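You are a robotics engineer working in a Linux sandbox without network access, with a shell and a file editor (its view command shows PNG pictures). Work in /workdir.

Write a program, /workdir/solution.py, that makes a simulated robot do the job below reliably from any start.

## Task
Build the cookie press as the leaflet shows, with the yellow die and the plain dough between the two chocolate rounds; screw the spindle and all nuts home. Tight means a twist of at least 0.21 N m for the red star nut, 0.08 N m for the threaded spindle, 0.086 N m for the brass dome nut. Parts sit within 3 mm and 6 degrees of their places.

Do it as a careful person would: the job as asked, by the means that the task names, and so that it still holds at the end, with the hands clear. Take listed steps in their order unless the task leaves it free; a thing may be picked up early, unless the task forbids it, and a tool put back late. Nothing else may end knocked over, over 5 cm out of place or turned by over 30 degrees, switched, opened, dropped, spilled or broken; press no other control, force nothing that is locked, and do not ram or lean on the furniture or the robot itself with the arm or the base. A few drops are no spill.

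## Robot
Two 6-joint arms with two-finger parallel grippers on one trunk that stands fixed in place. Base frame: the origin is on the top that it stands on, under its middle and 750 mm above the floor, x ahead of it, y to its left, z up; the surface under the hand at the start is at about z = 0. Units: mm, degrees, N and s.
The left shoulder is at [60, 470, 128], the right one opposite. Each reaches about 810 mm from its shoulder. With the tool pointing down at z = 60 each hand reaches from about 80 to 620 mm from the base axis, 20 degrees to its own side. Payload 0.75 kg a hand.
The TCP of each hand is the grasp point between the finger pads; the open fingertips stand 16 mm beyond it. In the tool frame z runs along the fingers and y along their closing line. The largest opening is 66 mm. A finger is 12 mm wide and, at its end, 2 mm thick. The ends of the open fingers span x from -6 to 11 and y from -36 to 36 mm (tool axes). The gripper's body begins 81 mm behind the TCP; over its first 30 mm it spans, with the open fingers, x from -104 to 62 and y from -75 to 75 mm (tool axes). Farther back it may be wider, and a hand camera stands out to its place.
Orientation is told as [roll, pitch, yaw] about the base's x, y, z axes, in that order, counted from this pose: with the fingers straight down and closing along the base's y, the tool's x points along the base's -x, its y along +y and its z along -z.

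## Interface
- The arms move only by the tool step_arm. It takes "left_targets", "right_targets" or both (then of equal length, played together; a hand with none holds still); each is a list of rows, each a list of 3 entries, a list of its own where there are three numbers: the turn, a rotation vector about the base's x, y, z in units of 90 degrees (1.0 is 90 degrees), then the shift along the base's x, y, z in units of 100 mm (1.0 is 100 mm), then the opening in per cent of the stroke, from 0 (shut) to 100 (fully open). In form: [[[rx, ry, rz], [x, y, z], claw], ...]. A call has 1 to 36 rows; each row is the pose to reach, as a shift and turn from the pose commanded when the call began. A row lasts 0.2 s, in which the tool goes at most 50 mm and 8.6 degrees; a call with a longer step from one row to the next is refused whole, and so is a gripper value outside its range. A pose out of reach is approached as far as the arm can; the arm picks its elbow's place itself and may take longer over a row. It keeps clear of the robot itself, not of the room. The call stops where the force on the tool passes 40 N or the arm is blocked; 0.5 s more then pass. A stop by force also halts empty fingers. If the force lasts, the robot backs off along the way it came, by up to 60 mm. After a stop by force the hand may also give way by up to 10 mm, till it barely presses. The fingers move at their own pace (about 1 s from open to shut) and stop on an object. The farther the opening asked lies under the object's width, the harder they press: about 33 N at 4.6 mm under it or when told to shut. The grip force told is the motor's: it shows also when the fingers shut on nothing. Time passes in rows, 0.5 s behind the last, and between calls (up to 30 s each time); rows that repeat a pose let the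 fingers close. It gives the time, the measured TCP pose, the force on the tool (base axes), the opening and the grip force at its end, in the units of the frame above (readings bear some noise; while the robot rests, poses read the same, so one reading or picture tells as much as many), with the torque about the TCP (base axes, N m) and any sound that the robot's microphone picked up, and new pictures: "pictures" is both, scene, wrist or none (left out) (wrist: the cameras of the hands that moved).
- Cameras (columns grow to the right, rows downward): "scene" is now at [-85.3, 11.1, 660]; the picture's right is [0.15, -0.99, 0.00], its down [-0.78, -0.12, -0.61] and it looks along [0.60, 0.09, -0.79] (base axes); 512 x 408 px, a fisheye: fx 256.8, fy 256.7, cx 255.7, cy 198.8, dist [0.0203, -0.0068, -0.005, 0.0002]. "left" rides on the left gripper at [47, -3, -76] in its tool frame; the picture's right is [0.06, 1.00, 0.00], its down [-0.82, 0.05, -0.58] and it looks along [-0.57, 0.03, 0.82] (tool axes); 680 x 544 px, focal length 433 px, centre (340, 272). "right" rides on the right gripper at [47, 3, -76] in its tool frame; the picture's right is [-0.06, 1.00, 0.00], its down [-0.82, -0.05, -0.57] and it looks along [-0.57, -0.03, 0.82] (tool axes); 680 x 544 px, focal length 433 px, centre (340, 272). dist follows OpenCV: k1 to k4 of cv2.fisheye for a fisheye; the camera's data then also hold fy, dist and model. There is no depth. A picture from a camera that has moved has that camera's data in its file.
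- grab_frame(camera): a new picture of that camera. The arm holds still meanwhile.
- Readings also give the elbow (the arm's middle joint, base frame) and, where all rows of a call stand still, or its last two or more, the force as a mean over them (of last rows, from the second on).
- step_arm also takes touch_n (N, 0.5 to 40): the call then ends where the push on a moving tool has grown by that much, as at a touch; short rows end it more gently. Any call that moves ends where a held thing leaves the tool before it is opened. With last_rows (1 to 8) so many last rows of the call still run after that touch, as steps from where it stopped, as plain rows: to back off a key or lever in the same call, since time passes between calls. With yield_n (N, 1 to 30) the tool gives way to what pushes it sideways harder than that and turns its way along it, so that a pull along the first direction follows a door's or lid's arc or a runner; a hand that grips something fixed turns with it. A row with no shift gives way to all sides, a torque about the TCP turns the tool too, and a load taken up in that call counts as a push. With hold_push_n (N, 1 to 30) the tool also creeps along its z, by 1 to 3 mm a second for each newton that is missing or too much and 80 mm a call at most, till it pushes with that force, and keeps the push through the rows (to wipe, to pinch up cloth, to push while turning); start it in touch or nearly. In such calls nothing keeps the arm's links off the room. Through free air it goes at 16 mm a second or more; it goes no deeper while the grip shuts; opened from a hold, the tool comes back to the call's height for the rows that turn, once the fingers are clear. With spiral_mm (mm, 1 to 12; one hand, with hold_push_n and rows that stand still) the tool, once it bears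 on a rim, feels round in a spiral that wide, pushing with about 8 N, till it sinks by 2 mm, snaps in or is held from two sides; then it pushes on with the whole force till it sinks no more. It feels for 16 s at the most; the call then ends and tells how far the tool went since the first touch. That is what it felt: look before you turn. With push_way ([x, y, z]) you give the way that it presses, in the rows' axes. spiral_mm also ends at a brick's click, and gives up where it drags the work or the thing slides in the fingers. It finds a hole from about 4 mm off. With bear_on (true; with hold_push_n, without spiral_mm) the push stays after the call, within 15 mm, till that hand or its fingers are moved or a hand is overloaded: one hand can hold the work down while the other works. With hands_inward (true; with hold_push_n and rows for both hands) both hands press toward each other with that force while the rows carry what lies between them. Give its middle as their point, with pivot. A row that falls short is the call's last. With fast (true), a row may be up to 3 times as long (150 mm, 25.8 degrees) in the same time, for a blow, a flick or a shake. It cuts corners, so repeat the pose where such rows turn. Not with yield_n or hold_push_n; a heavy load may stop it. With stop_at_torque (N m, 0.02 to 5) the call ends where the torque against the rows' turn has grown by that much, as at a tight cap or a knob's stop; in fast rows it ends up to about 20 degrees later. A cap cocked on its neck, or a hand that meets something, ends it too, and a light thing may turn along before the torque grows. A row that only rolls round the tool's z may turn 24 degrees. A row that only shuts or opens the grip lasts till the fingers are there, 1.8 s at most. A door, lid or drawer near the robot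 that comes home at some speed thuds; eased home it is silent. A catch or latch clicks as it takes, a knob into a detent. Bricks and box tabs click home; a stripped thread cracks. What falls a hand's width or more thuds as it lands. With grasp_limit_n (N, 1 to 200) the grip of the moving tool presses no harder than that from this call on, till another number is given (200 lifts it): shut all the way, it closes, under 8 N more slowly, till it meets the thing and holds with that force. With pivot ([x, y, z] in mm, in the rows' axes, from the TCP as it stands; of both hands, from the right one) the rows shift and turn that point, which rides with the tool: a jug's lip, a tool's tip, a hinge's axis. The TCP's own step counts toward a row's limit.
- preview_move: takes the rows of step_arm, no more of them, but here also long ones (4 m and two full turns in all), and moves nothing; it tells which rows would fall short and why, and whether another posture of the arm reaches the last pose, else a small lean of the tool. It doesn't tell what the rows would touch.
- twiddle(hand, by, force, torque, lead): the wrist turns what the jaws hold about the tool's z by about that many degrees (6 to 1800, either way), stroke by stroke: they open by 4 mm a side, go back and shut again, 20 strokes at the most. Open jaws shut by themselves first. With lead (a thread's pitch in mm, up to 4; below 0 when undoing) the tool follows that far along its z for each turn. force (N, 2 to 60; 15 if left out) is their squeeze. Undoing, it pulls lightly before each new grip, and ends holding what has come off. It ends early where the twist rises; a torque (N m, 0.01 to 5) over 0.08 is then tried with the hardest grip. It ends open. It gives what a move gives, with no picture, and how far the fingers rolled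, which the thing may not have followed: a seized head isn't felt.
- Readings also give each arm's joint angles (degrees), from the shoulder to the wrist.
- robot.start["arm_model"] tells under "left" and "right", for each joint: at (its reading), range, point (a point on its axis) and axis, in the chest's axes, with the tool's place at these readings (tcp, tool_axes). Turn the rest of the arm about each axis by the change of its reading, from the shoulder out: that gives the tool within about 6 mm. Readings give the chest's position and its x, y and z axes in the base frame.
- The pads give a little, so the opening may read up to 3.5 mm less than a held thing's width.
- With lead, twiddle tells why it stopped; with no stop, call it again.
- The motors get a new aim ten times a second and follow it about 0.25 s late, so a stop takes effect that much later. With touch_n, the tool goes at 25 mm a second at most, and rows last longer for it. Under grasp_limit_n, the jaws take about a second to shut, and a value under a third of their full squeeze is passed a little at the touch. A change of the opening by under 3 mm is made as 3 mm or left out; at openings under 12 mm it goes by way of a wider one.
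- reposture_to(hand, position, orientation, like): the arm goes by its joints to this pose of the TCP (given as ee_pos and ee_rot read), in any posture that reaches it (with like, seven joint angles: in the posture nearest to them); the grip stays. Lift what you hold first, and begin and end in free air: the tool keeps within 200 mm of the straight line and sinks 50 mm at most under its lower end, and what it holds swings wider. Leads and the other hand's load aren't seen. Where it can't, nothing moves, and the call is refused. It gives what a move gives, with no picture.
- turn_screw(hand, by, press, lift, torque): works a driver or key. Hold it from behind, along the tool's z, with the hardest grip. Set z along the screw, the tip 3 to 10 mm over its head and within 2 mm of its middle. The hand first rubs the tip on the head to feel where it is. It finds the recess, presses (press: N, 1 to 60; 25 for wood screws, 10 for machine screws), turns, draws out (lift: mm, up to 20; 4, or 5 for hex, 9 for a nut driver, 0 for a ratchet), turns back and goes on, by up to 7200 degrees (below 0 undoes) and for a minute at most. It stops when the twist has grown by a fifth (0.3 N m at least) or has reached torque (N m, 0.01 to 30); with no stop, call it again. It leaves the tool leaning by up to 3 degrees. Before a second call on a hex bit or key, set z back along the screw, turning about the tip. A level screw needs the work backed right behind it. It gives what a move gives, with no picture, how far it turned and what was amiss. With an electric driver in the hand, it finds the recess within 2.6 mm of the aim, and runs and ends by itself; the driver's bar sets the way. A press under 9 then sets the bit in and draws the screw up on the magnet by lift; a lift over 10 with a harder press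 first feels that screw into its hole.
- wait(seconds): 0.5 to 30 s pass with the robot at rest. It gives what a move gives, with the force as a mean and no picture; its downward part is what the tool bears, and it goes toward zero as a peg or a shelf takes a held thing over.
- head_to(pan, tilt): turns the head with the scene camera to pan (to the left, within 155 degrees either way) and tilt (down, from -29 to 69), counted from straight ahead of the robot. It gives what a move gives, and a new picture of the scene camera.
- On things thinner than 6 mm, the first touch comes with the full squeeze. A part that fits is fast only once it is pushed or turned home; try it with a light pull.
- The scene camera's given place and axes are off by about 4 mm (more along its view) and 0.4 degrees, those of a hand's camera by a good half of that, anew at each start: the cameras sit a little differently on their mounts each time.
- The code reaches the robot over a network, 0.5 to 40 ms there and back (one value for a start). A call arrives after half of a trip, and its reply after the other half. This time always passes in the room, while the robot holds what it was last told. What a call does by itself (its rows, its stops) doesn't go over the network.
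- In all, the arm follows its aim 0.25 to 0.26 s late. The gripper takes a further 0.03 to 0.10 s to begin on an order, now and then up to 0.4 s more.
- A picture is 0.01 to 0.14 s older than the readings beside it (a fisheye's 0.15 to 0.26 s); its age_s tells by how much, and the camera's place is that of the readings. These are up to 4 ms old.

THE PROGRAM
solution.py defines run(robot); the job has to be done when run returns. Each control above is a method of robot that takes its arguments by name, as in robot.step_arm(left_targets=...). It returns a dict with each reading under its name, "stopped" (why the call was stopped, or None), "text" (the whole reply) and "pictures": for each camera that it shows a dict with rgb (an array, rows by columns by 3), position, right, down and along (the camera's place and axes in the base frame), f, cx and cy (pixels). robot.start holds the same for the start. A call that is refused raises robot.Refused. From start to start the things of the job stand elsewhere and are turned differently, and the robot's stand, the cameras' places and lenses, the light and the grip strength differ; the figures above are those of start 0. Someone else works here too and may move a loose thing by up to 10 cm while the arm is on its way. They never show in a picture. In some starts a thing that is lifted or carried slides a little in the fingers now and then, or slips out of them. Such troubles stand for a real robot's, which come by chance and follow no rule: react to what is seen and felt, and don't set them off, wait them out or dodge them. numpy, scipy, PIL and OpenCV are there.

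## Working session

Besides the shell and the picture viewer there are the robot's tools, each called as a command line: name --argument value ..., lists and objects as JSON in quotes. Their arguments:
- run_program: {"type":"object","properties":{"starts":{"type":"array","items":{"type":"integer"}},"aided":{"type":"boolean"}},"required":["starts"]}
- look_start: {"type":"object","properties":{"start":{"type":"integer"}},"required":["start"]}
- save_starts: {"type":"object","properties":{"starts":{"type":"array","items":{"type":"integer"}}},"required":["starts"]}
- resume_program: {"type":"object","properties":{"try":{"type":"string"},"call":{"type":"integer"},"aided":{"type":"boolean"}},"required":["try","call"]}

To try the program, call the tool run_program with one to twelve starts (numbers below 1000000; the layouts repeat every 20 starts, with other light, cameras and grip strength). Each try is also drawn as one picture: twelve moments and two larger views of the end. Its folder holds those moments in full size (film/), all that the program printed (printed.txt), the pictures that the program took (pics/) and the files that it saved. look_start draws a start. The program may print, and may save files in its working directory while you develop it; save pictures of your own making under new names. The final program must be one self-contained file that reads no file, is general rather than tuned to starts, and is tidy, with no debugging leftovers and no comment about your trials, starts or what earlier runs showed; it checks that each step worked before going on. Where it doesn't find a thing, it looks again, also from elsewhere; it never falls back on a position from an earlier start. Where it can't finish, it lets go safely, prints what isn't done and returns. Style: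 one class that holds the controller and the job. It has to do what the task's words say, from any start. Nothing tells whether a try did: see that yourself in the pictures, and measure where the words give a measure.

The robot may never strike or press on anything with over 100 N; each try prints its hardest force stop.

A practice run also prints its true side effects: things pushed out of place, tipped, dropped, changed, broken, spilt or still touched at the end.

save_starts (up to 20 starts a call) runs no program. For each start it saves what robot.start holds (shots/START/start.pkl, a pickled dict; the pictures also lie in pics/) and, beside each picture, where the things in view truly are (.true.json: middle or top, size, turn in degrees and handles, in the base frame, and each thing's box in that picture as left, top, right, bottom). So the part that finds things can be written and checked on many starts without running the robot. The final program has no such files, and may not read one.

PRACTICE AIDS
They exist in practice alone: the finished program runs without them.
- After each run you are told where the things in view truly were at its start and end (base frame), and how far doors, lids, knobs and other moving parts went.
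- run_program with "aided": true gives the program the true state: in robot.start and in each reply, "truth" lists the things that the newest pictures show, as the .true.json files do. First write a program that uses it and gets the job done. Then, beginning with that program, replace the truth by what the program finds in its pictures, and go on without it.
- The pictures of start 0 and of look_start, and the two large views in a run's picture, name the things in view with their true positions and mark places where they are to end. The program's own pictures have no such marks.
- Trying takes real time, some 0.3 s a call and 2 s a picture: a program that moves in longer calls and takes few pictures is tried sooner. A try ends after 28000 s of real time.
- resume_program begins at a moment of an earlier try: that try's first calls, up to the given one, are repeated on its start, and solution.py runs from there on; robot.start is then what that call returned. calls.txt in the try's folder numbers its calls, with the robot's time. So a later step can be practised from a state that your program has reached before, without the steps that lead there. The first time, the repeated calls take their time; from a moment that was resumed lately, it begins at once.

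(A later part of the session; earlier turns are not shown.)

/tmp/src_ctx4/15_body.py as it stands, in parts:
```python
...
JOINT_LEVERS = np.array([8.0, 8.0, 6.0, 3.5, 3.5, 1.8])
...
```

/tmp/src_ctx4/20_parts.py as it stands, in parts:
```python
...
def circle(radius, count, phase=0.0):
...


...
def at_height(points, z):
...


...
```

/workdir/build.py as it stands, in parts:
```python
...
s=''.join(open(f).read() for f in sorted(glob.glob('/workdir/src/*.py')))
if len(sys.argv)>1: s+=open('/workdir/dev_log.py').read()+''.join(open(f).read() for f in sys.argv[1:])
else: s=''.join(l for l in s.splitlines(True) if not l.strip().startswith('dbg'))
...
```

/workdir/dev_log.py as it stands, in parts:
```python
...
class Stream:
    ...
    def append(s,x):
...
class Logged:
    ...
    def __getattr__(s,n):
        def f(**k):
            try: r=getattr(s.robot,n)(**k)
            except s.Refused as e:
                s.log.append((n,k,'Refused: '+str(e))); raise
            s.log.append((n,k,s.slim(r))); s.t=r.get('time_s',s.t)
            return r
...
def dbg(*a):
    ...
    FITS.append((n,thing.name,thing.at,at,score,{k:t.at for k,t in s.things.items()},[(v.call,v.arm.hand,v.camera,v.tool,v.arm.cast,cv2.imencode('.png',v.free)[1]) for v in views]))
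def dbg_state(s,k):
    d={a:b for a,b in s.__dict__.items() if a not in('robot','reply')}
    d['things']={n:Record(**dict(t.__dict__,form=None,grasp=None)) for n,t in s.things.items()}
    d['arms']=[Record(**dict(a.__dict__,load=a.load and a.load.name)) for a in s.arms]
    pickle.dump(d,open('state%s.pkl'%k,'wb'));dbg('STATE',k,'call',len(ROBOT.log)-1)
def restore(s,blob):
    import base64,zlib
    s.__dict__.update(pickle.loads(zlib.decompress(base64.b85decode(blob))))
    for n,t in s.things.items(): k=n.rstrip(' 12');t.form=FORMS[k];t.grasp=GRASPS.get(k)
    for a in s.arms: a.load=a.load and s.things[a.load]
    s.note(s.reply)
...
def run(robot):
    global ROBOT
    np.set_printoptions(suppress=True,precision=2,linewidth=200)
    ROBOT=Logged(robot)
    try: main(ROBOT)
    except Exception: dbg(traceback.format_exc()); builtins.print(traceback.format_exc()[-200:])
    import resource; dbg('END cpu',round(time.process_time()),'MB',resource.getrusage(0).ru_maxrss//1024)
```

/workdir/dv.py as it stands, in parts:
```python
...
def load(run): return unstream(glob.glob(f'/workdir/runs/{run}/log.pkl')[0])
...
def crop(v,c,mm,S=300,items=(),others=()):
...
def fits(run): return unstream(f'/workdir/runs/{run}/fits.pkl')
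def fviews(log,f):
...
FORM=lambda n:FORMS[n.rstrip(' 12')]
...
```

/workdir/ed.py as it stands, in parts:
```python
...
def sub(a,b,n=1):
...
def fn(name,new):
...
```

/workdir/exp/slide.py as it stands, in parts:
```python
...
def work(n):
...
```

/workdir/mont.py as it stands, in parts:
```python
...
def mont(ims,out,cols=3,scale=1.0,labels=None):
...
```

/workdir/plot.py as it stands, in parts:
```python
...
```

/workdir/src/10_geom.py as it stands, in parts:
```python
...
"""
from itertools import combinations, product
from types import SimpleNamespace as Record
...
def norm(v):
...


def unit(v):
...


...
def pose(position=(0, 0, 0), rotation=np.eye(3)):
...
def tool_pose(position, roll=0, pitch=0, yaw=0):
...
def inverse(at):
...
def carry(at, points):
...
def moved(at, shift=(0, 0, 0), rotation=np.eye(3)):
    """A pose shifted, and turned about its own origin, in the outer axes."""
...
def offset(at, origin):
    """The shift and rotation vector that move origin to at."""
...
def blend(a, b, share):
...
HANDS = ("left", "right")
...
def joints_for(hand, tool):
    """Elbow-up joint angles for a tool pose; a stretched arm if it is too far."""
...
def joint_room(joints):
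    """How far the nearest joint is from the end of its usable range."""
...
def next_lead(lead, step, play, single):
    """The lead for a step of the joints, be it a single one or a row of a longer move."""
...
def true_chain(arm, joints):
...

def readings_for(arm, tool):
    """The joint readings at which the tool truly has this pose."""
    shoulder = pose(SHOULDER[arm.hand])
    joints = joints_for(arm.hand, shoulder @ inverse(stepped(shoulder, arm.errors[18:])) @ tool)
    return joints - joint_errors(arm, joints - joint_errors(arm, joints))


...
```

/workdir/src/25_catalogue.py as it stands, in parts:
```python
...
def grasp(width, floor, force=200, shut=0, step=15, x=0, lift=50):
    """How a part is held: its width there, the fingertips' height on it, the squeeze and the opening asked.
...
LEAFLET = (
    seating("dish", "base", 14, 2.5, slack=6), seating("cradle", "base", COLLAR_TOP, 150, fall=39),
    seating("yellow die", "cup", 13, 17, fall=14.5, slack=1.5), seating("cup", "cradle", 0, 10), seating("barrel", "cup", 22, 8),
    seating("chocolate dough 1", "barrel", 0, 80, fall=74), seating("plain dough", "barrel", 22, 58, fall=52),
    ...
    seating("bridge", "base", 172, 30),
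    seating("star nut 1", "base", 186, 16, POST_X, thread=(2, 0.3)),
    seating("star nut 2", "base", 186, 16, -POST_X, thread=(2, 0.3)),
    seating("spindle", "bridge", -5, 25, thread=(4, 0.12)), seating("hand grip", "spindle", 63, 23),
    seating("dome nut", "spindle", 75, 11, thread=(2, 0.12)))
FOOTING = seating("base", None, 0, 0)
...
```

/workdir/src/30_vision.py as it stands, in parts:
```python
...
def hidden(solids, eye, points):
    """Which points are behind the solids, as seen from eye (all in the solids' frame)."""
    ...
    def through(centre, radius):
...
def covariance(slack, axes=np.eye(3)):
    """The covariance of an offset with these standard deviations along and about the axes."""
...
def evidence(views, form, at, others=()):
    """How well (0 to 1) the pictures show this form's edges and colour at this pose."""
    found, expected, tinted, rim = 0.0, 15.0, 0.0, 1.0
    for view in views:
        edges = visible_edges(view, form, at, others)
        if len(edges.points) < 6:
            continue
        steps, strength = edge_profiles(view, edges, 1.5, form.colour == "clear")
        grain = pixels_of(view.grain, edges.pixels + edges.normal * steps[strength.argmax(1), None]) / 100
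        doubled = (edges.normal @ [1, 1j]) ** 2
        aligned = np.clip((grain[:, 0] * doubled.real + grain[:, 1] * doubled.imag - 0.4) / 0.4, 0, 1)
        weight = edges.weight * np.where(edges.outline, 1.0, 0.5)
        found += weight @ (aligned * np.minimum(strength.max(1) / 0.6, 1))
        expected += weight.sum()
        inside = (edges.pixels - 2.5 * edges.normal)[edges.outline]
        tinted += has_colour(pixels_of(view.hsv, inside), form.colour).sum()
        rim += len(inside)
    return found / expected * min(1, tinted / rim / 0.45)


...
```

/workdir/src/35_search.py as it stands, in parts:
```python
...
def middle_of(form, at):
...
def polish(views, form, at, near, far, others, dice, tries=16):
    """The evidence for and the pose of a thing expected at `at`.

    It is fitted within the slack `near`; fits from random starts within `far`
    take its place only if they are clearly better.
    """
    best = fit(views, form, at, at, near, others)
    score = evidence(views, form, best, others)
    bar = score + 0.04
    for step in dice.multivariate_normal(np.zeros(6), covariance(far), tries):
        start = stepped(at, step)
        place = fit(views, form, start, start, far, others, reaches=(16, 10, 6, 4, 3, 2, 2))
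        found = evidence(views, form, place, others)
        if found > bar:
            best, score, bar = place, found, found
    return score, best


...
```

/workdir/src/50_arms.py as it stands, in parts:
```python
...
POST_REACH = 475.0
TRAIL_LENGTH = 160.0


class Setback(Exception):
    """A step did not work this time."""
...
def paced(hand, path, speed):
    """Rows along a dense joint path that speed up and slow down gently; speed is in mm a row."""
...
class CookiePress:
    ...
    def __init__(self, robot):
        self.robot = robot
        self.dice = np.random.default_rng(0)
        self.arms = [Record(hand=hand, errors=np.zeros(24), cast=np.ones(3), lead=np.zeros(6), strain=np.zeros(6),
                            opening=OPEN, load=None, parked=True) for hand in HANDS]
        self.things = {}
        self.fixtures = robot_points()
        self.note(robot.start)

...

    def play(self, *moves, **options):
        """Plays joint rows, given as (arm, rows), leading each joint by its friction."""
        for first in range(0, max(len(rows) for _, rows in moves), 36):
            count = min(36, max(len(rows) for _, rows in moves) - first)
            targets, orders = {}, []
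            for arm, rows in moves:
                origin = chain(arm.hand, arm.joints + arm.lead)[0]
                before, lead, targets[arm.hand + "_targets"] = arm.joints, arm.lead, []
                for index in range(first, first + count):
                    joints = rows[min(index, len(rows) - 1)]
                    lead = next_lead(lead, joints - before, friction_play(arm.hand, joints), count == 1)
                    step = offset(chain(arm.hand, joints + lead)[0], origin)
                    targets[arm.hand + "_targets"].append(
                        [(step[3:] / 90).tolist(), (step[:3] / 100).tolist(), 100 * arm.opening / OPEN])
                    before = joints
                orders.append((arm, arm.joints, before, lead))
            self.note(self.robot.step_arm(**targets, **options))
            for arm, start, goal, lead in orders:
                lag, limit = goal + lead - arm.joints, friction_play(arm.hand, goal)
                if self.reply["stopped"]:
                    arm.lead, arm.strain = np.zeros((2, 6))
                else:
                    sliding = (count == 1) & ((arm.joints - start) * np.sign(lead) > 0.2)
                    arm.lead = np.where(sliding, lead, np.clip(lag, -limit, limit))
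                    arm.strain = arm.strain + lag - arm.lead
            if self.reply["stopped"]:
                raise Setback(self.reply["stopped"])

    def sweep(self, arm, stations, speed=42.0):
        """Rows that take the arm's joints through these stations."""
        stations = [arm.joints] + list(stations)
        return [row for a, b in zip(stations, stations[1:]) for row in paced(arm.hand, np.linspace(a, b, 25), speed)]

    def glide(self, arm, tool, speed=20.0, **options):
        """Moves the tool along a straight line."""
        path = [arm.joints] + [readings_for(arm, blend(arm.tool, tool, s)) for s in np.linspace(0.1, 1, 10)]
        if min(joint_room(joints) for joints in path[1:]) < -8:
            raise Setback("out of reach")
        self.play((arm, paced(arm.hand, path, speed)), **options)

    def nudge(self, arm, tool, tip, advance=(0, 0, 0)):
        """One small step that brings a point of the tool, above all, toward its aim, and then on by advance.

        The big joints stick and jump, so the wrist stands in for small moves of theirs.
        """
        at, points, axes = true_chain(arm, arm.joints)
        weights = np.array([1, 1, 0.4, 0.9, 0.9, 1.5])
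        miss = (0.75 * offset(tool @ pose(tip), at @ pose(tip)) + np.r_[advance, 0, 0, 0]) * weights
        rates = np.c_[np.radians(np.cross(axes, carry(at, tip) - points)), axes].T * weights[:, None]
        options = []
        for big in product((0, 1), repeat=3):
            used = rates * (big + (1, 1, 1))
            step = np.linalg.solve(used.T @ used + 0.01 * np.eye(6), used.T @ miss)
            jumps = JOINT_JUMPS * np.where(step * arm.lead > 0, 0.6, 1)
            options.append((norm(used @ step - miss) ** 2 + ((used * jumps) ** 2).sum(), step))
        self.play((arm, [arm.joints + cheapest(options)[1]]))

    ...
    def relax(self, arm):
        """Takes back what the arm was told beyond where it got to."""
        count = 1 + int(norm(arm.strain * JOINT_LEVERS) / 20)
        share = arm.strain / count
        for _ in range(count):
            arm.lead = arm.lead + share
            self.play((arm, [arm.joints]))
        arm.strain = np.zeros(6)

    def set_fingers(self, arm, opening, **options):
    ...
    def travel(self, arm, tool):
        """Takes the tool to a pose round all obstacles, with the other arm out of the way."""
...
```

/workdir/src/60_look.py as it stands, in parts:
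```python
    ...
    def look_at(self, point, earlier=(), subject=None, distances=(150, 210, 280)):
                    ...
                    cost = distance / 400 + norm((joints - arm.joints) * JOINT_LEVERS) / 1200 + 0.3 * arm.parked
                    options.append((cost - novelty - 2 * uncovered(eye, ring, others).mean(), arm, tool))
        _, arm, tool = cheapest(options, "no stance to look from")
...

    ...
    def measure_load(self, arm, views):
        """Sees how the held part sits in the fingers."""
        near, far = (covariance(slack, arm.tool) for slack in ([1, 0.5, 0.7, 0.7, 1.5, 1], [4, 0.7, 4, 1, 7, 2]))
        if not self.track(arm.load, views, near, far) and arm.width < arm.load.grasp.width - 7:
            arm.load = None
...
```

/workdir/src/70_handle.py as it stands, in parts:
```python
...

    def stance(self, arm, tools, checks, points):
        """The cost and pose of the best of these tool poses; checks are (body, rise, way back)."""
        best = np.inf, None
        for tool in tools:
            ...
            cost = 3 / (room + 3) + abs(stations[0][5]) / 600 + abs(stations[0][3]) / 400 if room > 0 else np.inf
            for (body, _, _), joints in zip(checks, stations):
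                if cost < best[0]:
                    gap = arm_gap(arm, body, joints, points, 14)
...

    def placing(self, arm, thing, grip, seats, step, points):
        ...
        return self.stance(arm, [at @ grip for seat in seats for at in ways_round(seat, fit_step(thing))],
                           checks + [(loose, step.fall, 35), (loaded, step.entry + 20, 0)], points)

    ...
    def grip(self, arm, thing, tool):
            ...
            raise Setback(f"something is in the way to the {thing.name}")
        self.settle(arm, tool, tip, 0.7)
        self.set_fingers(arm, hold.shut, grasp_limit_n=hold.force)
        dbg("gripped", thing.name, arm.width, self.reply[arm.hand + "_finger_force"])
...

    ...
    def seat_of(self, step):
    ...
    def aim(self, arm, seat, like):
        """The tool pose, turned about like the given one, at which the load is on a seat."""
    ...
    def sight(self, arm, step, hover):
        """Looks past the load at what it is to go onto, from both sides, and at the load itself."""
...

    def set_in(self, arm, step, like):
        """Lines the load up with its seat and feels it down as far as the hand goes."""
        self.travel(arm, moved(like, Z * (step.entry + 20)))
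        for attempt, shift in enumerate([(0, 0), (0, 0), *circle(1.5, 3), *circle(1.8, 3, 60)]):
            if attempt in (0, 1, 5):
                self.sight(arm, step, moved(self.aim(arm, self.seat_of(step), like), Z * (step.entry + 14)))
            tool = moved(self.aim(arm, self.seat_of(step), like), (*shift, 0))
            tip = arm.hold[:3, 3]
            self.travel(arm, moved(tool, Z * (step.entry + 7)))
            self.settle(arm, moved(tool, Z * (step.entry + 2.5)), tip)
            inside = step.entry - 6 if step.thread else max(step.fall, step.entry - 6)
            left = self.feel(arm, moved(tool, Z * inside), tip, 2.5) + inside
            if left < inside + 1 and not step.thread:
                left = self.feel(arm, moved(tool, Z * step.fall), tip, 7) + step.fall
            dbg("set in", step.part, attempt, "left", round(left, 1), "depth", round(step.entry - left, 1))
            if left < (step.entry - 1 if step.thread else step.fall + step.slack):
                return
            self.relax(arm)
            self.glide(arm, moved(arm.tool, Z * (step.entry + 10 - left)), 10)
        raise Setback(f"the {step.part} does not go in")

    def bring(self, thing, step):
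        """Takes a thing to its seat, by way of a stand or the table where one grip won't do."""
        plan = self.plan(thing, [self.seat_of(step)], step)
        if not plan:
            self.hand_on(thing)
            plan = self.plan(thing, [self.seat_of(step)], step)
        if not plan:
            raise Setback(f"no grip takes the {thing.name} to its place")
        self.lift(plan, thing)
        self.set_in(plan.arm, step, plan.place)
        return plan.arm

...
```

```bash
cd /workdir; cat > /tmp/e3.py <<'EOF'
from ed import *
fn('uncovered','''
def uncovered(eye, points, others, through="clear"):
    """Which points no other thing hides from eye, bar those of the colour that it sees through."""
    seen = np.ones(len(points), bool)
    middle = points.mean(0)
    spread = norm(points - middle).max()
    for form, at in others:
        gap = norm(np.cross(middle_of(form, at) - eye, unit(middle - eye)))
        if form.colour != through and gap < spread + np.hypot(form.radius, form.height / 2):
            back = inverse(at)
            seen &= ~hidden(form.solids, carry(back, eye), carry(back, points))
    return seen
''')
sub("""        inside = (edges.pixels - 2.5 * edges.normal)[edges.outline]
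""","""        bare = edges.outline & uncovered(view.camera[:3, 3], edges.points, others, None)
        inside = (edges.pixels - 2.5 * edges.normal)[bare]
""")
sub("found, expected, tinted, rim = 0.0, 15.0, 0.0, 1.0","found, expected, tinted, rim = 0.0, 15.0, 2.0, 4.0")
sub("bar = score + 0.04","bar = score + 0.07")
EOF
./py /tmp/e3.py; cat > /tmp/s.py <<'EOF'
from dv import *
run='014_start7';log=load(run);dice=np.random.default_rng(0)
for f in fits(run):
    if f[1].startswith('choc') and f[0] in(91,93,99,101,267):
        V=fviews(log,f);O=[(FORM(k),a) for k,a in f[5].items() if k!=f[1]];fm=FORM(f[1])
        for dz in (0,22,44):
            at=moved(f[2],Z*dz)
            s,a=polish(V,fm,at,[1,1,1.5,1,1,10],[1.5,1.5,5,4,4,20],O,dice);print(f[0],dz,round(s,2),offset(a,at))
EOF
./py /tmp/s.py
```

```text
91 0 0.71 [-0.61 -0.7   0.25  1.09 -0.23  0.46]
91 22 0.29 [ 1.18 -0.12 -1.82  3.74  5.71 12.18]
91 44 0.17 [ 0.71  0.95 11.71 -8.29 -2.34 -7.69]
93 0 0.75 [-0.62 -0.37  0.19  0.87  0.05  0.34]
93 22 0.4 [ 2.48 -2.82  1.34  6.22 -2.23 17.02]
93 44 0.07 [ 0.5  -0.03  0.54  0.32  0.03  0.13]
99 0 0.68 [-0.84 -0.27  0.28  0.12 -0.09  0.05]
99 22 0.36 [ -0.87   0.84  -5.06  -3.61  -2.43 -10.2 ]
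99 44 0.3 [-0.07 -2.66 -2.54  2.75  2.05  1.22]
101 0 0.72 [-0.8  -0.46  0.28  0.38  0.07  0.15]
101 22 0.4 [ -0.55  -0.71  -3.25  -1.5   -0.72 -37.89]
101 44 0.04 [ 0.33 -0.55 -0.01  0.26  0.17  0.11]
267 0 0.7 [-0.17 -1.01  1.11 -0.15 -0.   -0.05]
267 22 0.31 [ 0.22  0.14 -1.   -0.25 -0.   -0.12]
267 44 0.31 [-1.36 -0.48 -6.54  9.05 -0.74 -4.78]
```

```bash
cd /workdir; cat > /tmp/e4.py <<'EOF'
from ed import *
sub('''    def play(self, *moves, **options):
        """Plays joint rows, given as (arm, rows), leading each joint by its friction."""
''','''    def play(self, *moves, leading=True, **options):
        """Plays joint rows, given as (arm, rows), as a rule leading each joint by its friction."""
''')
sub("lead = next_lead(lead, joints - before, friction_play","lead = next_lead(lead, leading * (joints - before), friction_play")
fn('feel','''
    def feel(self, arm, tool, tip, stride, way=-Z, press=4.0, steer=True):
        """Steps along a way toward a pose until the tool trails its aim by `press`; tells how far is left.

        Without steering, the tool is free to follow sideways whatever guides it.
        """
        def left():
            return (carry(tool, tip) - carry(arm.tool, tip)) @ way

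        while arm.pressed < press and left() > 0.7 and norm(np.array(self.reply[arm.hand + "_ft_force"])) < 30:
            before = left()
            step = np.clip(before, 1.5, stride)
            arm.strain *= arm.pressed > 0
            if steer:
                self.nudge(arm, moved(tool, -way * before), tip, way * step)
            else:
                self.play((arm, [readings_for(arm, moved(arm.tool, way * step))]), leading=False)
            arm.pressed = max(0.0, arm.pressed + 0.97 * step - (before - left()) - 0.4)
            dbg("  feel", offset(tool @ pose(tip), arm.tool @ pose(tip)), round(arm.pressed, 1), self.reply[arm.hand + "_ft_force"], arm.width)
        return left()

    def stir(self, arm, tip, radius):
        """Swings a point of the tool once round a circle by the wrist, pressing on as before."""
        rates, before = tip_rates(arm, tip)[[0, 1, 5], 3:], carry(arm.tool, tip)
        ring = circle(radius, 10, self.dice.uniform(0, 360))
        shifts = at_height(np.vstack([ring, ring[0], [0, 0]]), 0)
        self.play((arm, [arm.joints + np.r_[0, 0, 0, step] for step in shifts @ np.linalg.pinv(rates).T]))
        arm.pressed = max(0.0, arm.pressed + (carry(arm.tool, tip) - before)[2])
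        dbg("  stir", radius, carry(arm.tool, tip) - before)
''')
sub("""        at, points, axes = true_chain(arm, arm.joints)
        weights = np.array([1, 1, 0.4, 0.9, 0.9, 1.5])
        miss = (0.75 * offset(tool @ pose(tip), at @ pose(tip)) + np.r_[advance, 0, 0, 0]) * weights
        rates = np.c_[np.radians(np.cross(axes, carry(at, tip) - points)), axes].T * weights[:, None]
        options = []
""","""        weights = np.array([1, 1, 0.5, 0.9, 0.9, 1.5])
        miss = (0.65 * offset(tool @ pose(tip), arm.tool @ pose(tip)) + np.r_[advance, 0, 0, 0]) * weights
        rates, options = tip_rates(arm, tip) * weights[:, None], []
""")
sub("def readings_for(arm","""def tip_rates(arm, tip):
    \"\"\"How a point of the tool shifts, and the tool turns, for a degree of each joint.\"\"\"
    tool, points, axes = true_chain(arm, arm.joints)
    return np.c_[np.radians(np.cross(axes, carry(tool, tip) - points)), axes].T


def readings_for(arm""")
sub("""            self.play((arm, [arm.joints]))
        arm.strain = np.zeros(6)
""","""            self.play((arm, [arm.joints]))
        arm.strain, arm.pressed = np.zeros(6), 0.0
""")
sub("""        stations = [arm.joints] + list(stations)
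""","""        stations, arm.pressed = [arm.joints] + list(stations), 0.0
""")
sub("""            raise Setback("out of reach")
        self.play((arm, paced(arm.hand, path, speed)), **options)
""","""            raise Setback("out of reach")
        arm.pressed = 0.0
        self.play((arm, paced(arm.hand, path, speed)))
""")
sub("def glide(self, arm, tool, speed=20.0, **options):","def glide(self, arm, tool, speed=20.0):")
sub("""        count = 1 + int(norm(arm.strain * JOINT_LEVERS) / 20)
        share = arm.strain / count
        for _ in range(count):
""","""        count = 1 + int(norm(arm.strain * JOINT_LEVERS) / 20)
        share = arm.strain / count
        for _ in range(count if arm.pressed else 0):
""")
sub("strain=np.zeros(6),\n                            opening","strain=np.zeros(6),\n                            pressed=0.0, opening")
sub("""        self.settle(arm, tool, tip, 0.7)
        self.set_fingers""","""        self.settle(arm, tool, tip)
        self.set_fingers""")
sub("""        arm.strain = np.zeros(6)
        arm.load, arm.hold""","""        arm.strain, arm.pressed = np.zeros(6), 0.0
        arm.load, arm.hold""")
fn('settle','''
    def settle(self, arm, tool, tip):
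        """Corrects the tool until a point of it is near its aim."""
        for tolerance in np.arange(0.6, 1.5, 0.06):
            miss = offset(tool @ pose(tip), arm.tool @ pose(tip))
            dbg("  settle", miss)
            if norm(miss[:2]) < tolerance and abs(miss[2]) < 0.6 + tolerance and norm(miss[3:]) < 0.3 + tolerance:
                return
            self.nudge(arm, tool, tip)
''')
fn('set_in','''
    def set_in(self, arm, step, like):
        """Lines the load up with its seat and feels it down as far as the hand goes."""
        self.travel(arm, moved(like, Z * (step.entry + 20)))
        for _ in range(3):
            self.sight(arm, step, moved(self.aim(arm, self.seat_of(step), like), Z * (step.entry + 14)))
            tool, tip = self.aim(arm, self.seat_of(step), like), arm.hold[:3, 3]
            self.travel(arm, moved(tool, Z * (step.entry + 14)))
            self.feel(arm, moved(tool, Z * (step.entry + 3)), tip, 5)
            self.settle(arm, moved(tool, Z * (step.entry + 3)), tip)
            self.feel(arm, moved(tool, Z * step.entry), tip, 3, press=1)
            depth = ENTERED - self.work_down(arm, moved(tool, Z * (step.entry - ENTERED)), tip)
            dbg("entered", step.part, round(depth, 1), offset(arm.tool @ pose(tip), tool @ pose(tip)))
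            if depth > step.bite:
                if step.entry - step.fall > ENTERED and not step.thread:
                    left = self.work_down(arm, moved(tool, Z * step.fall), tip)
                    dbg("set in", step.part, round(left, 1), offset(arm.tool @ pose(tip), tool @ pose(tip)))
                return
            self.relax(arm)
            self.glide(arm, moved(arm.tool, Z * (depth + 12)), 10)
        raise Setback(f"the {step.part} does not go in")

    def work_down(self, arm, tool, tip):
        """Presses the load lightly down to a pose, stirring it where it sticks; tells how far is left."""
        for radius in (0, 1.5, 2.5, 3.5):
            if radius:
                self.stir(arm, tip, radius)
            left = self.feel(arm, tool, tip, 7, press=4 + 1.5 * radius, steer=False)
            if left < 2:
                break
        return left
''')
fn('seating','''
def seating(part, onto, height, entry, x=0.0, fall=0.0, bite=3.5, thread=None):
    """A part's place on another.

    It enters `entry` above that place, has to be felt going in by `bite`, and is let go `fall`
    above its place, where the hand can go no deeper.  thread is a screw's pitch and the twist to give it.
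    """
    return Record(part=part, onto=onto, place=pose((x, 0, height)), entry=entry, fall=fall, bite=bite, thread=thread)
''')
sub('slack=6)','bite=-2)');sub('slack=1.5)','bite=1)')
sub('thread=(2, 0.3))','bite=-1.5, thread=(2, 0.3))',2);sub('thread=(4, 0.12))','bite=-1.5, thread=(4, 0.12))');sub('thread=(2, 0.12))','bite=-1.5, thread=(2, 0.12))')
sub("TRAIL_LENGTH = 160.0\n","TRAIL_LENGTH = 160.0\nENTERED = 6.0\n")
EOF
./py /tmp/e4.py
python - <<'EOF'
s=open('/workdir/dev_log.py').read()
s=s.replace("""        def f(**k):
""","""        def f(**k):
            if s.t>s.limit: raise RuntimeError('step takes too long')
""").replace("    t=0\n","    t=0;limit=1e9\n").replace("def dbg_state(s,k):\n","def dbg_state(s,k):\n    ROBOT.limit=ROBOT.t+450\n").replace("for a in s.arms: a.load=a.load and s.things[a.load]","for a in s.arms: a.load=a.load and s.things[a.load];a.__dict__.setdefault('pressed',0.)")
open('/workdir/dev_log.py','w').write(s)
EOF
python mk.py 16 009_start7:4:12
```

```text
runs/009_start7 4 call 286 (add the resumed calls) t 473
```

resume_program --try "009_start7" --call 286

```text
start 7: the program ran to its end; ended at 970 s after 221 calls; force stops 0; side effects: none; picture: runs/015_start7/film.png
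truly, at the start (base frame, mm): cookie press base middle [266.0, 104.0, 101.0], turned 117.0 degrees; drip dish middle [250.0, -73.0, 18.0], turned -87.0 degrees; cradle plate middle [265.0, 392.0, 15.0], turned -90.0 degrees; brass die cup middle [328.0, -69.0, 25.0], turned -87.0 degrees; yellow flower die middle [257.0, -217.0, 15.0], turned -87.0 degrees; clear press barrel middle [410.0, -36.0, 50.0], turned 133.0 degrees; chocolate dough round middle [331.0, -141.0, 21.0], turned -87.0 degrees; plain dough round middle [335.0, -213.0, 21.0], turned -87.0 degrees; chocolate dough round middle [338.0, -285.0, 21.0], turned -87.0 degrees; white piston middle [425.0, -139.0, 23.0], turned 15.0 degrees; spacer tube middle [430.0, 450.0, 65.0], turned -90.0 degrees; spacer tube middle [430.0, 395.0, 65.0], turned -90.0 degrees; press bridge middle [343.0, 392.0, 20.0], turned -90.0 degrees; black hand grip middle [420.0, 267.0, 16.0], turned -90.0 degrees; red star nut middle [260.0, 263.0, 19.0], turned -90.0 degrees; red star nut middle [322.0, 263.0, 19.0], turned -90.0 degrees
truly, at the end (base frame, mm): cookie press base middle [162.0, 60.0, 101.0], turned -179.0 degrees; drip dish middle [162.0, 60.0, 22.0], turned -45.0 degrees; cradle plate middle [162.0, 59.0, 57.0], turned 1.0 degrees; brass die cup middle [163.0, 59.0, 67.0], turned -106.0 degrees; yellow flower die middle [163.0, 58.0, 70.0], turned -91.0 degrees; clear press barrel middle [164.0, 58.0, 114.0], turned 115.0 degrees; chocolate dough round middle [164.0, 60.0, 85.0], turned -39.0 degrees; plain dough round middle [335.0, -213.0, 21.0], turned -87.0 degrees; chocolate dough round middle [338.0, -285.0, 21.0], turned -87.0 degrees; white piston middle [425.0, -139.0, 23.0], turned 15.0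 degrees; press bridge middle [343.0, 392.0, 20.0], turned -90.0 degrees; black hand grip middle [420.0, 267.0, 16.0], turned -90.0 degrees; red star nut middle [260.0, 263.0, 19.0], turned -90.0 degrees; red star nut middle [322.0, 263.0, 19.0], turned -90.0 degrees; brass dome nut middle [430.0, -267.0, 21.0], turned -49.0 degrees; green tea towel middle [288.0, -459.0, 21.0], its own corners [[374.0, -562.0, 7.0], [255.0, -477.0, 1.0], [186.0, -376.0, 35.0], [401.0, -497.0, 18.0]], 19% lying open
^^^
  File "solution.py", line 1731, in f
    if s.t>s.limit: raise RuntimeError('step takes too long')
                    ^^^^^^^^^^^^^^^^^^^^^^^^^^^^^^^^^^^^^^^^^
RuntimeError: step takes too long
```

```bash
cd /workdir; d=$(ls -d runs/* | tail -1); echo $d; grep -v "  \(feel\|settle\|option\)\|travel\|search" $d/log.txt | cut -c1-420 | head -150
```

```text
runs/015_start7
[0 473s] STATE 4 call 0
[2 478s] fit barrel 0.68 [-0.   -0.19 -0.22  0.01  0.01  0.  ] [410.63 -33.05   9.07]
[9 485s] gripped barrel 44.2 12.6
[12 492s] fit barrel 0.65 [ 0.02 -0.03  0.    0.13 -0.08 -0.01] [165.93  59.16 100.41]
[14 495s] fit barrel 0.68 [-0.22 -0.44 -0.25 -0.17 -0.    0.02] [146.38  86.88  90.77]
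[16 499s] fit barrel 0.66 [ 0.19  0.3   0.12  0.16 -0.18 -0.  ] [168.34  40.2   90.89]
[16 499s] fit cup 0.75 [-0.66 -0.47 -0.14  0.02  0.01  0.  ] [160.84  60.06  50.98]
[23 506s] entered barrel 6.6 [ 0.19 -0.07  1.37 -0.88  0.39 -0.01]
[24 507s] set in barrel 0.7 [ 0.08  0.08  0.66 -0.91  0.25  0.08]
[30 518s] fit barrel 0.82 [0.96 0.65 0.   0.51 0.05 0.09] [161.69  60.88  72.99]
[30 518s] seated barrel [0.7  0.92 0.  ] 0.5
[30 518s] STATE 5 call 30
[32 524s] fit chocolate dough 1 0.69 [ 0.29 -0.18 -0.11  0.   -0.    0.  ] [ 332.12 -138.87    9.78]
[43 534s] gripped chocolate dough 1 32.6 2.4
[46 540s] fit chocolate dough 1 0.58 [ 1.08  2.99 -2.28  6.97 -0.94 -1.3 ] [167.51  63.47 164.22]
[48 543s] fit chocolate dough 1 0.59 [ 0.01  0.03 -0.1   0.61 -0.03 -0.  ] [138.7   65.83 187.78]
[50 546s] fit chocolate dough 1 0.59 [-0.01 -0.05  0.06  0.44 -0.07 -0.01] [185.69  65.46 188.06]
[50 546s] fit barrel 0.8 [ 0.03 -0.   -0.09 -0.11  0.05 -0.02] [161.72  60.88  72.89]
[61 556s] entered chocolate dough 1 10.6 [-0.16  0.13 69.43 -0.64  0.85 -0.04]
[62 558s] SETBACK chocolate dough 1 out of reach
[63 559s] SETBACK chocolate dough 1 out of reach
[64 561s] SETBACK chocolate dough 1 out of reach
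[65 562s] SETBACK chocolate dough 1 out of reach
[69 573s] fit chocolate dough 1 0.02 [ 0.03 -0.53 -0.07  0.31 -0.04 -0.13] [161.58  60.48 142.26]
[71 578s] fit chocolate dough 1 0.01 [-0.08 -0.59  0.36  0.41 -0.16 -0.12] [161.47  60.42 142.69]
[218 956s] SETBACK chocolate dough 1 the chocolate dough 1 is nowhere to be seen
[221 970s] Traceback (most recent call last):
  File "solution.py", line 1768, in run
    try: main(ROBOT)
         ~~~~^^^^^^^
  File "solution.py", line 1780, in main
    steps(s,4,12)
    ~~~~~^^^^^^^^
  File "solution.py", line 1774, in steps
    s.persist(s.fetch_base,FOOTING) if k<0 else s.persist(s.fit_part,LEAFLET[k])
                                                ~~~~~~~~~^^^^^^^^^^^^^^^^^^^^^^^
  File "solution.py", line 1650, in persist
    if attempt == 0 or not self.recover(step):
                           ~~~~~~~~~~~~^^^^^^
  File "solution.py", line 1662, in recover
    self.locate(thing)
    ~~~~~~~~~~~^^^^^^^
  File "solution.py", line 1591, in locate
    views = self.inspect(thing, views)
  File "solution.py", line 1584, in inspect
    views += self.look_at(middle_of(thing.form, thing.at), views, thing)
             ~~~~~~~~~~~~^^^^^^^^^^^^^^^^^^^^^^^^^^^^^^^^^^^^^^^^^^^^^^^
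  File "solution.py", line 1247, in look_at
    return self.look(arm)
           ~~~~~~~~~^^^^^
  File "solution.py", line 1224, in look
    return [develop(view) for view in self.snap(arm)]
                                      ~~~~~~~~~^^^^^
  File "solution.py", line 1220, in snap
    self.play(*[(arm, [arm.joints]) for arm in arms], pictures="wrist")
    ~~~~~~~~~^^^^^^^^^^^^^^^^^^^^^^^^^^^^^^^^^^^^^^^^^^^^^^^^^^^^^^^^^^
  File "solution.py", line 1092, in play
    self.note(self.robot.step_arm(**targets, **options))
              ~~~~~~~~~~~~~~~~~~~^^^^^^^^^^^^^^^^^^^^^^
  File "solution.py", line 1731, in f
    if s.t>s.limit: raise RuntimeError('step takes too long')
                    ^^^^^^^^^^^^^^^^^^^^^^^^^^^^^^^^^^^^^^^^^
RuntimeError: step takes too long

[221 970s] END cpu 72 MB 174
```

```bash
cd /workdir; awk -F'[][ ]' '$2>=30 && $2<=66' runs/015_start7/log.txt | cut -c1-170; cat > /tmp/s.py <<'EOF'
from dv import *
log=load('015_start7')
for i in range(58,68):
    n,a,r=log[i];print(i,[k for k in a],[(joints_for(h,tool_pose(r[h+'_ee_pos'],*r[h+'_ee_rot'])),r[h+'_gripper_width']) for h in HANDS])
EOF
./py /tmp/s.py
```

```text
[30 518s] fit barrel 0.82 [0.96 0.65 0.   0.51 0.05 0.09] [161.69  60.88  72.99]
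[30 518s] seated barrel [0.7  0.92 0.  ] 0.5
[30 518s] STATE 5 call 30
[30 518s]   option left -30 0.81 0.72 [-64.  51. -39.  -8.  47.  15.] [-80.   1.  30.  16.  30. -29.]
[30 518s]   option left 30 0.95 0.94 [ -61.   52.  -41.  -19.   52. -144.] [-63.  25.  -5. -27.  84. -54.]
[30 518s]   option left -40 0.68 0.87 [-60.  48. -29. -31.  38.  48.] [-62.   3.  31. -52.  38.  88.]
[30 518s]   option left 40 0.84 1.05 [ -60.   47.  -27.  -32.   37. -130.] [-61.   3.  32. -53.  38. -91.]
[30 518s]   option right -10 0.49 0.79 [51. 17. 17. -1. 47.  7.] [ 78.  32. -22.   2.  70.  -9.]
[30 518s]   option right 10 0.49 1.08 [50. 29. -3.  1. 75.  4.] [  82.   33.  -23.   -7.   73. -133.]
[30 518s]   option right -20 0.56 0.7 [51. 12. 26. -4. 33.  9.] [ 78.  25.  -9.   4.  54. -11.]
[30 518s]   option right 20 0.52 1.05 [ 49.  36. -14.   2.  88.   4.] [ 73.  28. -12.  16.  61. 130.]
[30 518s] travel right 18 1 [51. 11. 15. -1. 54.  6.]
[32 524s] fit chocolate dough 1 0.69 [ 0.29 -0.18 -0.11  0.   -0.    0.  ] [ 332.12 -138.87    9.78]
[34 526s]   feel [  1.06   3.23 -16.98  -0.38  -0.     0.45] 0.5 [0.6, 0.7, 2.7] 50.2
[35 527s]   feel [  0.68   1.92 -10.04  -0.45  -0.07  -0.07] 0.8 [-0.8, 1.2, 3.6] 50.2
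[36 527s]   feel [ 1.65  1.77 -0.67 -0.44 -0.5  -0.22] 0.0 [-0.2, 1.6, 3.4] 50.2
[37 528s]   feel [ 1.57  2.68  2.77 -0.01 -0.64 -0.28] 0.0 [-1.3, -0.2, 1.8] 50.2
[37 528s]   settle [ 1.57  2.68  2.77 -0.01 -0.64 -0.28]
[38 529s]   settle [ 0.41  1.25  1.72 -0.58 -0.35 -0.12]
[39 530s]   settle [-0.31  1.    1.21 -0.79 -0.28 -0.04]
[40 530s]   settle [-0.31  1.    1.1  -0.79 -0.28 -0.04]
[41 531s]   settle [-1.05  0.14  0.58 -1.01 -0.07 -0.04]
[42 532s]   settle [-0.41  0.04  0.69 -1.08 -0.28  0.13]
[43 534s] gripped chocolate dough 1 32.6 2.4
[44 536s] travel right 18 2 [ 78.  32. -40.   1.  89.  -9.]
[46 540s] fit chocolate dough 1 0.58 [ 1.08  2.99 -2.28  6.97 -0.94 -1.3 ] [167.51  63.47 164.22]
[46 540s] travel right 18 1 [ 80.  31. -43.   2.  92.  -6.]
[48 543s] fit chocolate dough 1 0.59 [ 0.01  0.03 -0.1   0.61 -0.03 -0.  ] [138.7   65.83 187.78]
[48 543s] travel right 18 1 [ 75.  34. -48.   3.  94. -11.]
[50 546s] fit chocolate dough 1 0.59 [-0.01 -0.05  0.06  0.44 -0.07 -0.01] [185.69  65.46 188.06]
[50 546s] fit barrel 0.8 [ 0.03 -0.   -0.09 -0.11  0.05 -0.02] [161.72  60.88  72.89]
[50 546s] travel right 18 1 [ 78.  42. -59.   2. 105.  -8.]
[52 549s]   feel [-1.97 -2.71 -6.78 -0.22 -0.3  -0.06] 0.8 [-0.2, -3.7, -0.2] 32.6
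[53 550s]   feel [-0.91 -0.69  0.21  0.65 -0.75 -0.06] 0.0 [3.2, 15.2, 3.3] 32.6
[53 550s]   settle [-0.91 -0.69  0.21  0.65 -0.75 -0.06]
[54 550s]   settle [ 1.07 -0.89  2.31  0.63 -1.15 -0.17]
[55 551s]   settle [ 0.92  1.24  1.    0.94 -1.06 -0.17]
[56 552s]   settle [-1.06  0.7  -0.7   0.66 -0.65 -0.06]
[57 553s]   settle [-1.31 -2.14 -0.8  -0.04 -0.51 -0.06]
[58 553s]   settle [ 0.03  0.15 -0.4   0.55 -0.84 -0.06]
[59 554s]   feel [ 0.21 -0.07 -1.62  0.15 -0.82 -0.07] 0.7 [4.4, 14.3, 4.0] 32.6
[60 555s]   feel [ 0.26 -0.07 -1.12  0.15 -0.72 -0.06] 1.4 [2.0, 9.3, 2.2] 32.6
[61 556s]   feel [ 0.16 -0.13  4.57  0.64 -0.85  0.04] 0.0 [3.2, 15.4, 3.4] 32.6
[61 556s] entered chocolate dough 1 10.6 [-0.16  0.13 69.43 -0.64  0.85 -0.04]
[62 558s] SETBACK chocolate dough 1 out of reach
[63 559s] SETBACK chocolate dough 1 out of reach
[64 561s] SETBACK chocolate dough 1 out of reach
[65 562s] SETBACK chocolate dough 1 out of reach
[65 562s] travel right 18 2 [ 85.  38. -53. -10. 103.  72.]
58 ['right_targets'] [(array([-21.16, -29.83,  17.84,  -0.86,  98.49, -20.17]), 66.0), (array([ 77.64,  41.92, -56.16,   2.87, 103.14,  -8.11]), 32.6)]
59 ['right_targets'] [(array([-21.16, -29.83,  17.84,  -0.86,  98.49, -20.17]), 66.0), (array([ 77.64,  41.07, -54.24,   2.92, 101.67,  -8.17]), 32.6)]
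60 ['right_targets'] [(array([-21.16, -29.83,  17.84,  -0.86,  98.49, -20.17]), 66.0), (array([ 77.69,  40.99, -54.  ,   2.82, 101.49,  -8.16]), 32.6)]
61 ['right_targets'] [(array([-21.16, -29.83,  17.84,  -0.86,  98.49, -20.17]), 66.0), (array([ 77.68,  40.84, -51.44,   2.82,  99.6 ,  -8.16]), 32.6)]
62 ['right_targets'] [(array([-21.16, -29.83,  17.84,  -0.86,  98.49, -20.17]), 66.0), (array([ 77.72,  40.73, -51.2 ,   2.89,  98.97,  -8.14]), 43.7)]
63 ['right_targets'] [(array([-21.16, -29.83,  17.84,  -0.86,  98.49, -20.17]), 66.0), (array([ 77.76,  40.78, -51.24,   2.8 ,  98.84,  -8.11]), 51.6)]
64 ['right_targets'] [(array([-21.16, -29.83,  17.84,  -0.86,  98.49, -20.17]), 66.0), (array([ 77.75,  40.67, -50.91,   2.83,  98.42,  -8.14]), 59.5)]
65 ['right_targets'] [(array([-21.16, -29.83,  17.84,  -0.86,  98.49, -20.17]), 66.0), (array([ 77.76,  40.73, -50.97,   2.86,  98.23,  -8.13]), 65.5)]
66 ['right_targets'] [(array([-21.16, -29.83,  17.84,  -0.86,  98.49, -20.17]), 66.0), (array([ 84.93,  38.89, -55.29, -10.4 , 105.76,  70.65]), 65.5)]
67 ['right_targets', 'pictures'] [(array([-21.16, -29.83,  17.84,  -0.86,  98.49, -20.17]), 66.0), (array([ 84.93,  38.84, -55.15, -10.33, 105.53,  70.88]), 65.5)]
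```

```bash
cd /workdir; cat > /tmp/s.py <<'EOF'
from dv import *
run='015_start7';log=load(run);ims=[]
for f in fits(run):
    if f[0]==46:
        v=fviews(log,f)[0];fm=FORM(f[1])
        for it in ([],[(fm,f[2])],[(fm,f[3])]): ims.append((255*(crop(v,middle_of(fm,f[2]),60,500,it)/255)**.55).astype('u1'))
mont(ims,'v/a.png',3)
EOF
./py /tmp/s.py
```

```text
(no output)
```

View /workdir/v/a.png

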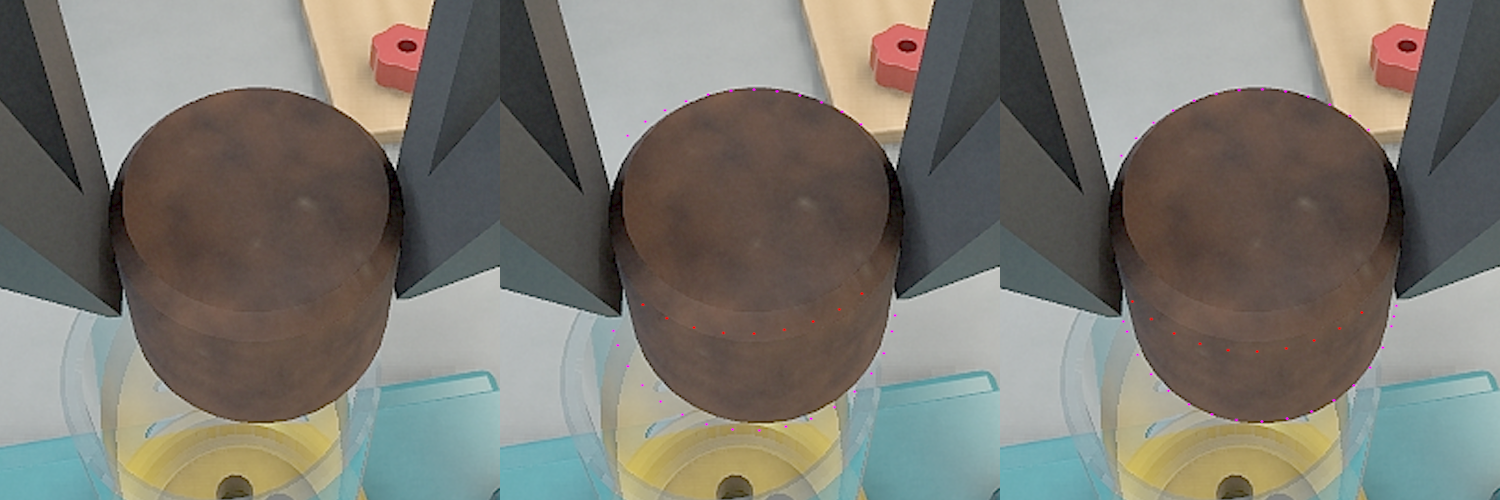

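```bash
cd /workdir; cat > /tmp/e5.py <<'EOF'
from ed import *
sub("""        near, far = (covariance(slack, arm.tool) for slack in ([1, 0.5, 0.7, 0.7, 1.5, 1], [4, 0.7, 4, 1, 7, 2]))
""","""        slacks = np.array([[1, 0.5, 0.7, 0.7, 1.5, 1], [4, 0.7, 4, 1, 7, 2]])
        if arm.load.grasp.shut:  # a squashed outline tells little of depth and tilt
            slacks *= [1, 1, 0.2, 0.1, 0.03, 0.1]
        near, far = (covariance(slack, arm.tool) for slack in slacks)
""")
fn('glide','''
    def glide(self, arm, tool, speed=20.0):
        """Moves the tool along a straight line, as far as the arm reaches."""
        path = [readings_for(arm, blend(arm.tool, tool, share)) for share in np.linspace(0.1, 1, 10)]
        path = list(takewhile(lambda joints: joint_room(joints) > -9, path))
        arm.pressed = 0.0
        if path:
            self.play((arm, paced(arm.hand, [arm.joints] + path, speed)))
''')
sub("from itertools import combinations, product","from itertools import combinations, product, takewhile")
sub("""            for (body, _, _), joints in zip(checks, stations):
""","""            cost += (min(stations[0][2], 0) / 40) ** 2 * fineness
            for (body, _, _), joints in zip(checks, stations):
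""")
sub('''    def stance(self, arm, tools, checks, points):
        """The cost and pose of the best of these tool poses; checks are (body, rise, way back)."""
''','''    def stance(self, arm, tools, checks, points, fineness=0.2):
        """The cost and pose of the best of these tool poses; checks are (body, rise, way back).

        An outstretched arm is less steady, which counts by the fineness of the work.
        """
''')
sub("(loaded, step.entry + 20, 0)], points)","(loaded, step.entry + 20, 0)], points, 1)")
EOF
./py /tmp/e5.py; sed -i 's/ROBOT.t+450/ROBOT.t+300/; s/builtins.print(traceback.format_exc()\[-200:\])/builtins.print(traceback.format_exc()[-80:])/; s/dbg(traceback.format_exc())/dbg("".join(l for l in traceback.format_exc().splitlines(True) if not l.startswith("    ")))/' dev_log.py; python mk.py 16 015_start7:5:12
```

```text
runs/015_start7 5 call 30 (add the resumed calls) t 518
```

resume_program --try "015_start7" --call 316

```text
start 7: the program ran to its end; ended at 768 s after 147 calls; force stops 0; side effects: pr dough1 broken; pr dough1 is still touched; picture: runs/016_start7/film.png
truly, at the start (base frame, mm): cookie press base middle [266.0, 104.0, 101.0], turned 117.0 degrees; drip dish middle [250.0, -73.0, 18.0], turned -87.0 degrees; cradle plate middle [265.0, 392.0, 15.0], turned -90.0 degrees; brass die cup middle [328.0, -69.0, 25.0], turned -87.0 degrees; yellow flower die middle [257.0, -217.0, 15.0], turned -87.0 degrees; clear press barrel middle [410.0, -36.0, 50.0], turned 133.0 degrees; chocolate dough round middle [331.0, -141.0, 21.0], turned -87.0 degrees; plain dough round middle [335.0, -213.0, 21.0], turned -87.0 degrees; chocolate dough round middle [338.0, -285.0, 21.0], turned -87.0 degrees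; white piston middle [425.0, -139.0, 23.0], turned 15.0 degrees; spacer tube middle [430.0, 450.0, 65.0], turned -90.0 degrees; spacer tube middle [430.0, 395.0, 65.0], turned -90.0 degrees; press bridge middle [343.0, 392.0, 20.0], turned -90.0 degrees; black hand grip middle [420.0, 267.0, 16.0], turned -90.0 degrees; red star nut middle [260.0, 263.0, 19.0], turned -90.0 degrees; red star nut middle [322.0, 263.0, 19.0], turned -90.0 degrees
truly, at the end (base frame, mm): cookie press base middle [162.0, 60.0, 101.0], turned -179.0 degrees; cradle plate middle [162.0, 59.0, 57.0], turned 1.0 degrees; brass die cup middle [162.0, 59.0, 67.0], turned -106.0 degrees; clear press barrel middle [160.0, 58.0, 114.0], turned 120.0 degrees; chocolate dough round middle [159.0, 59.0, 85.0], turned -38.0 degrees; plain dough round middle [337.0, -223.0, 21.0], turned -85.0 degrees; chocolate dough round middle [338.0, -285.0, 21.0], turned -87.0 degrees; white piston middle [425.0, -139.0, 23.0], turned 15.0 degrees; spacer tube middle [430.0, 450.0, 65.0], turned -90.0 degrees; spacer tube middle [430.0, 395.0, 65.0], turned -90.0 degrees; press bridge middle [343.0, 392.0, 20.0], turned -90.0 degrees; black hand grip middle [420.0, 267.0, 16.0], turned -90.0 degrees; red star nut middle [260.0, 263.0, 19.0], turned -90.0 degrees; red star nut middle [322.0, 263.0, 19.0], turned -90.0 degrees; threaded spindle middle [430.0, 330.0, 53.0], turned -90.0 degrees; brass dome nut middle [430.0, -267.0, 21.0], turned -49.0 degrees
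hand): the held thing left the tool; the commanded pose is now the measured one
```

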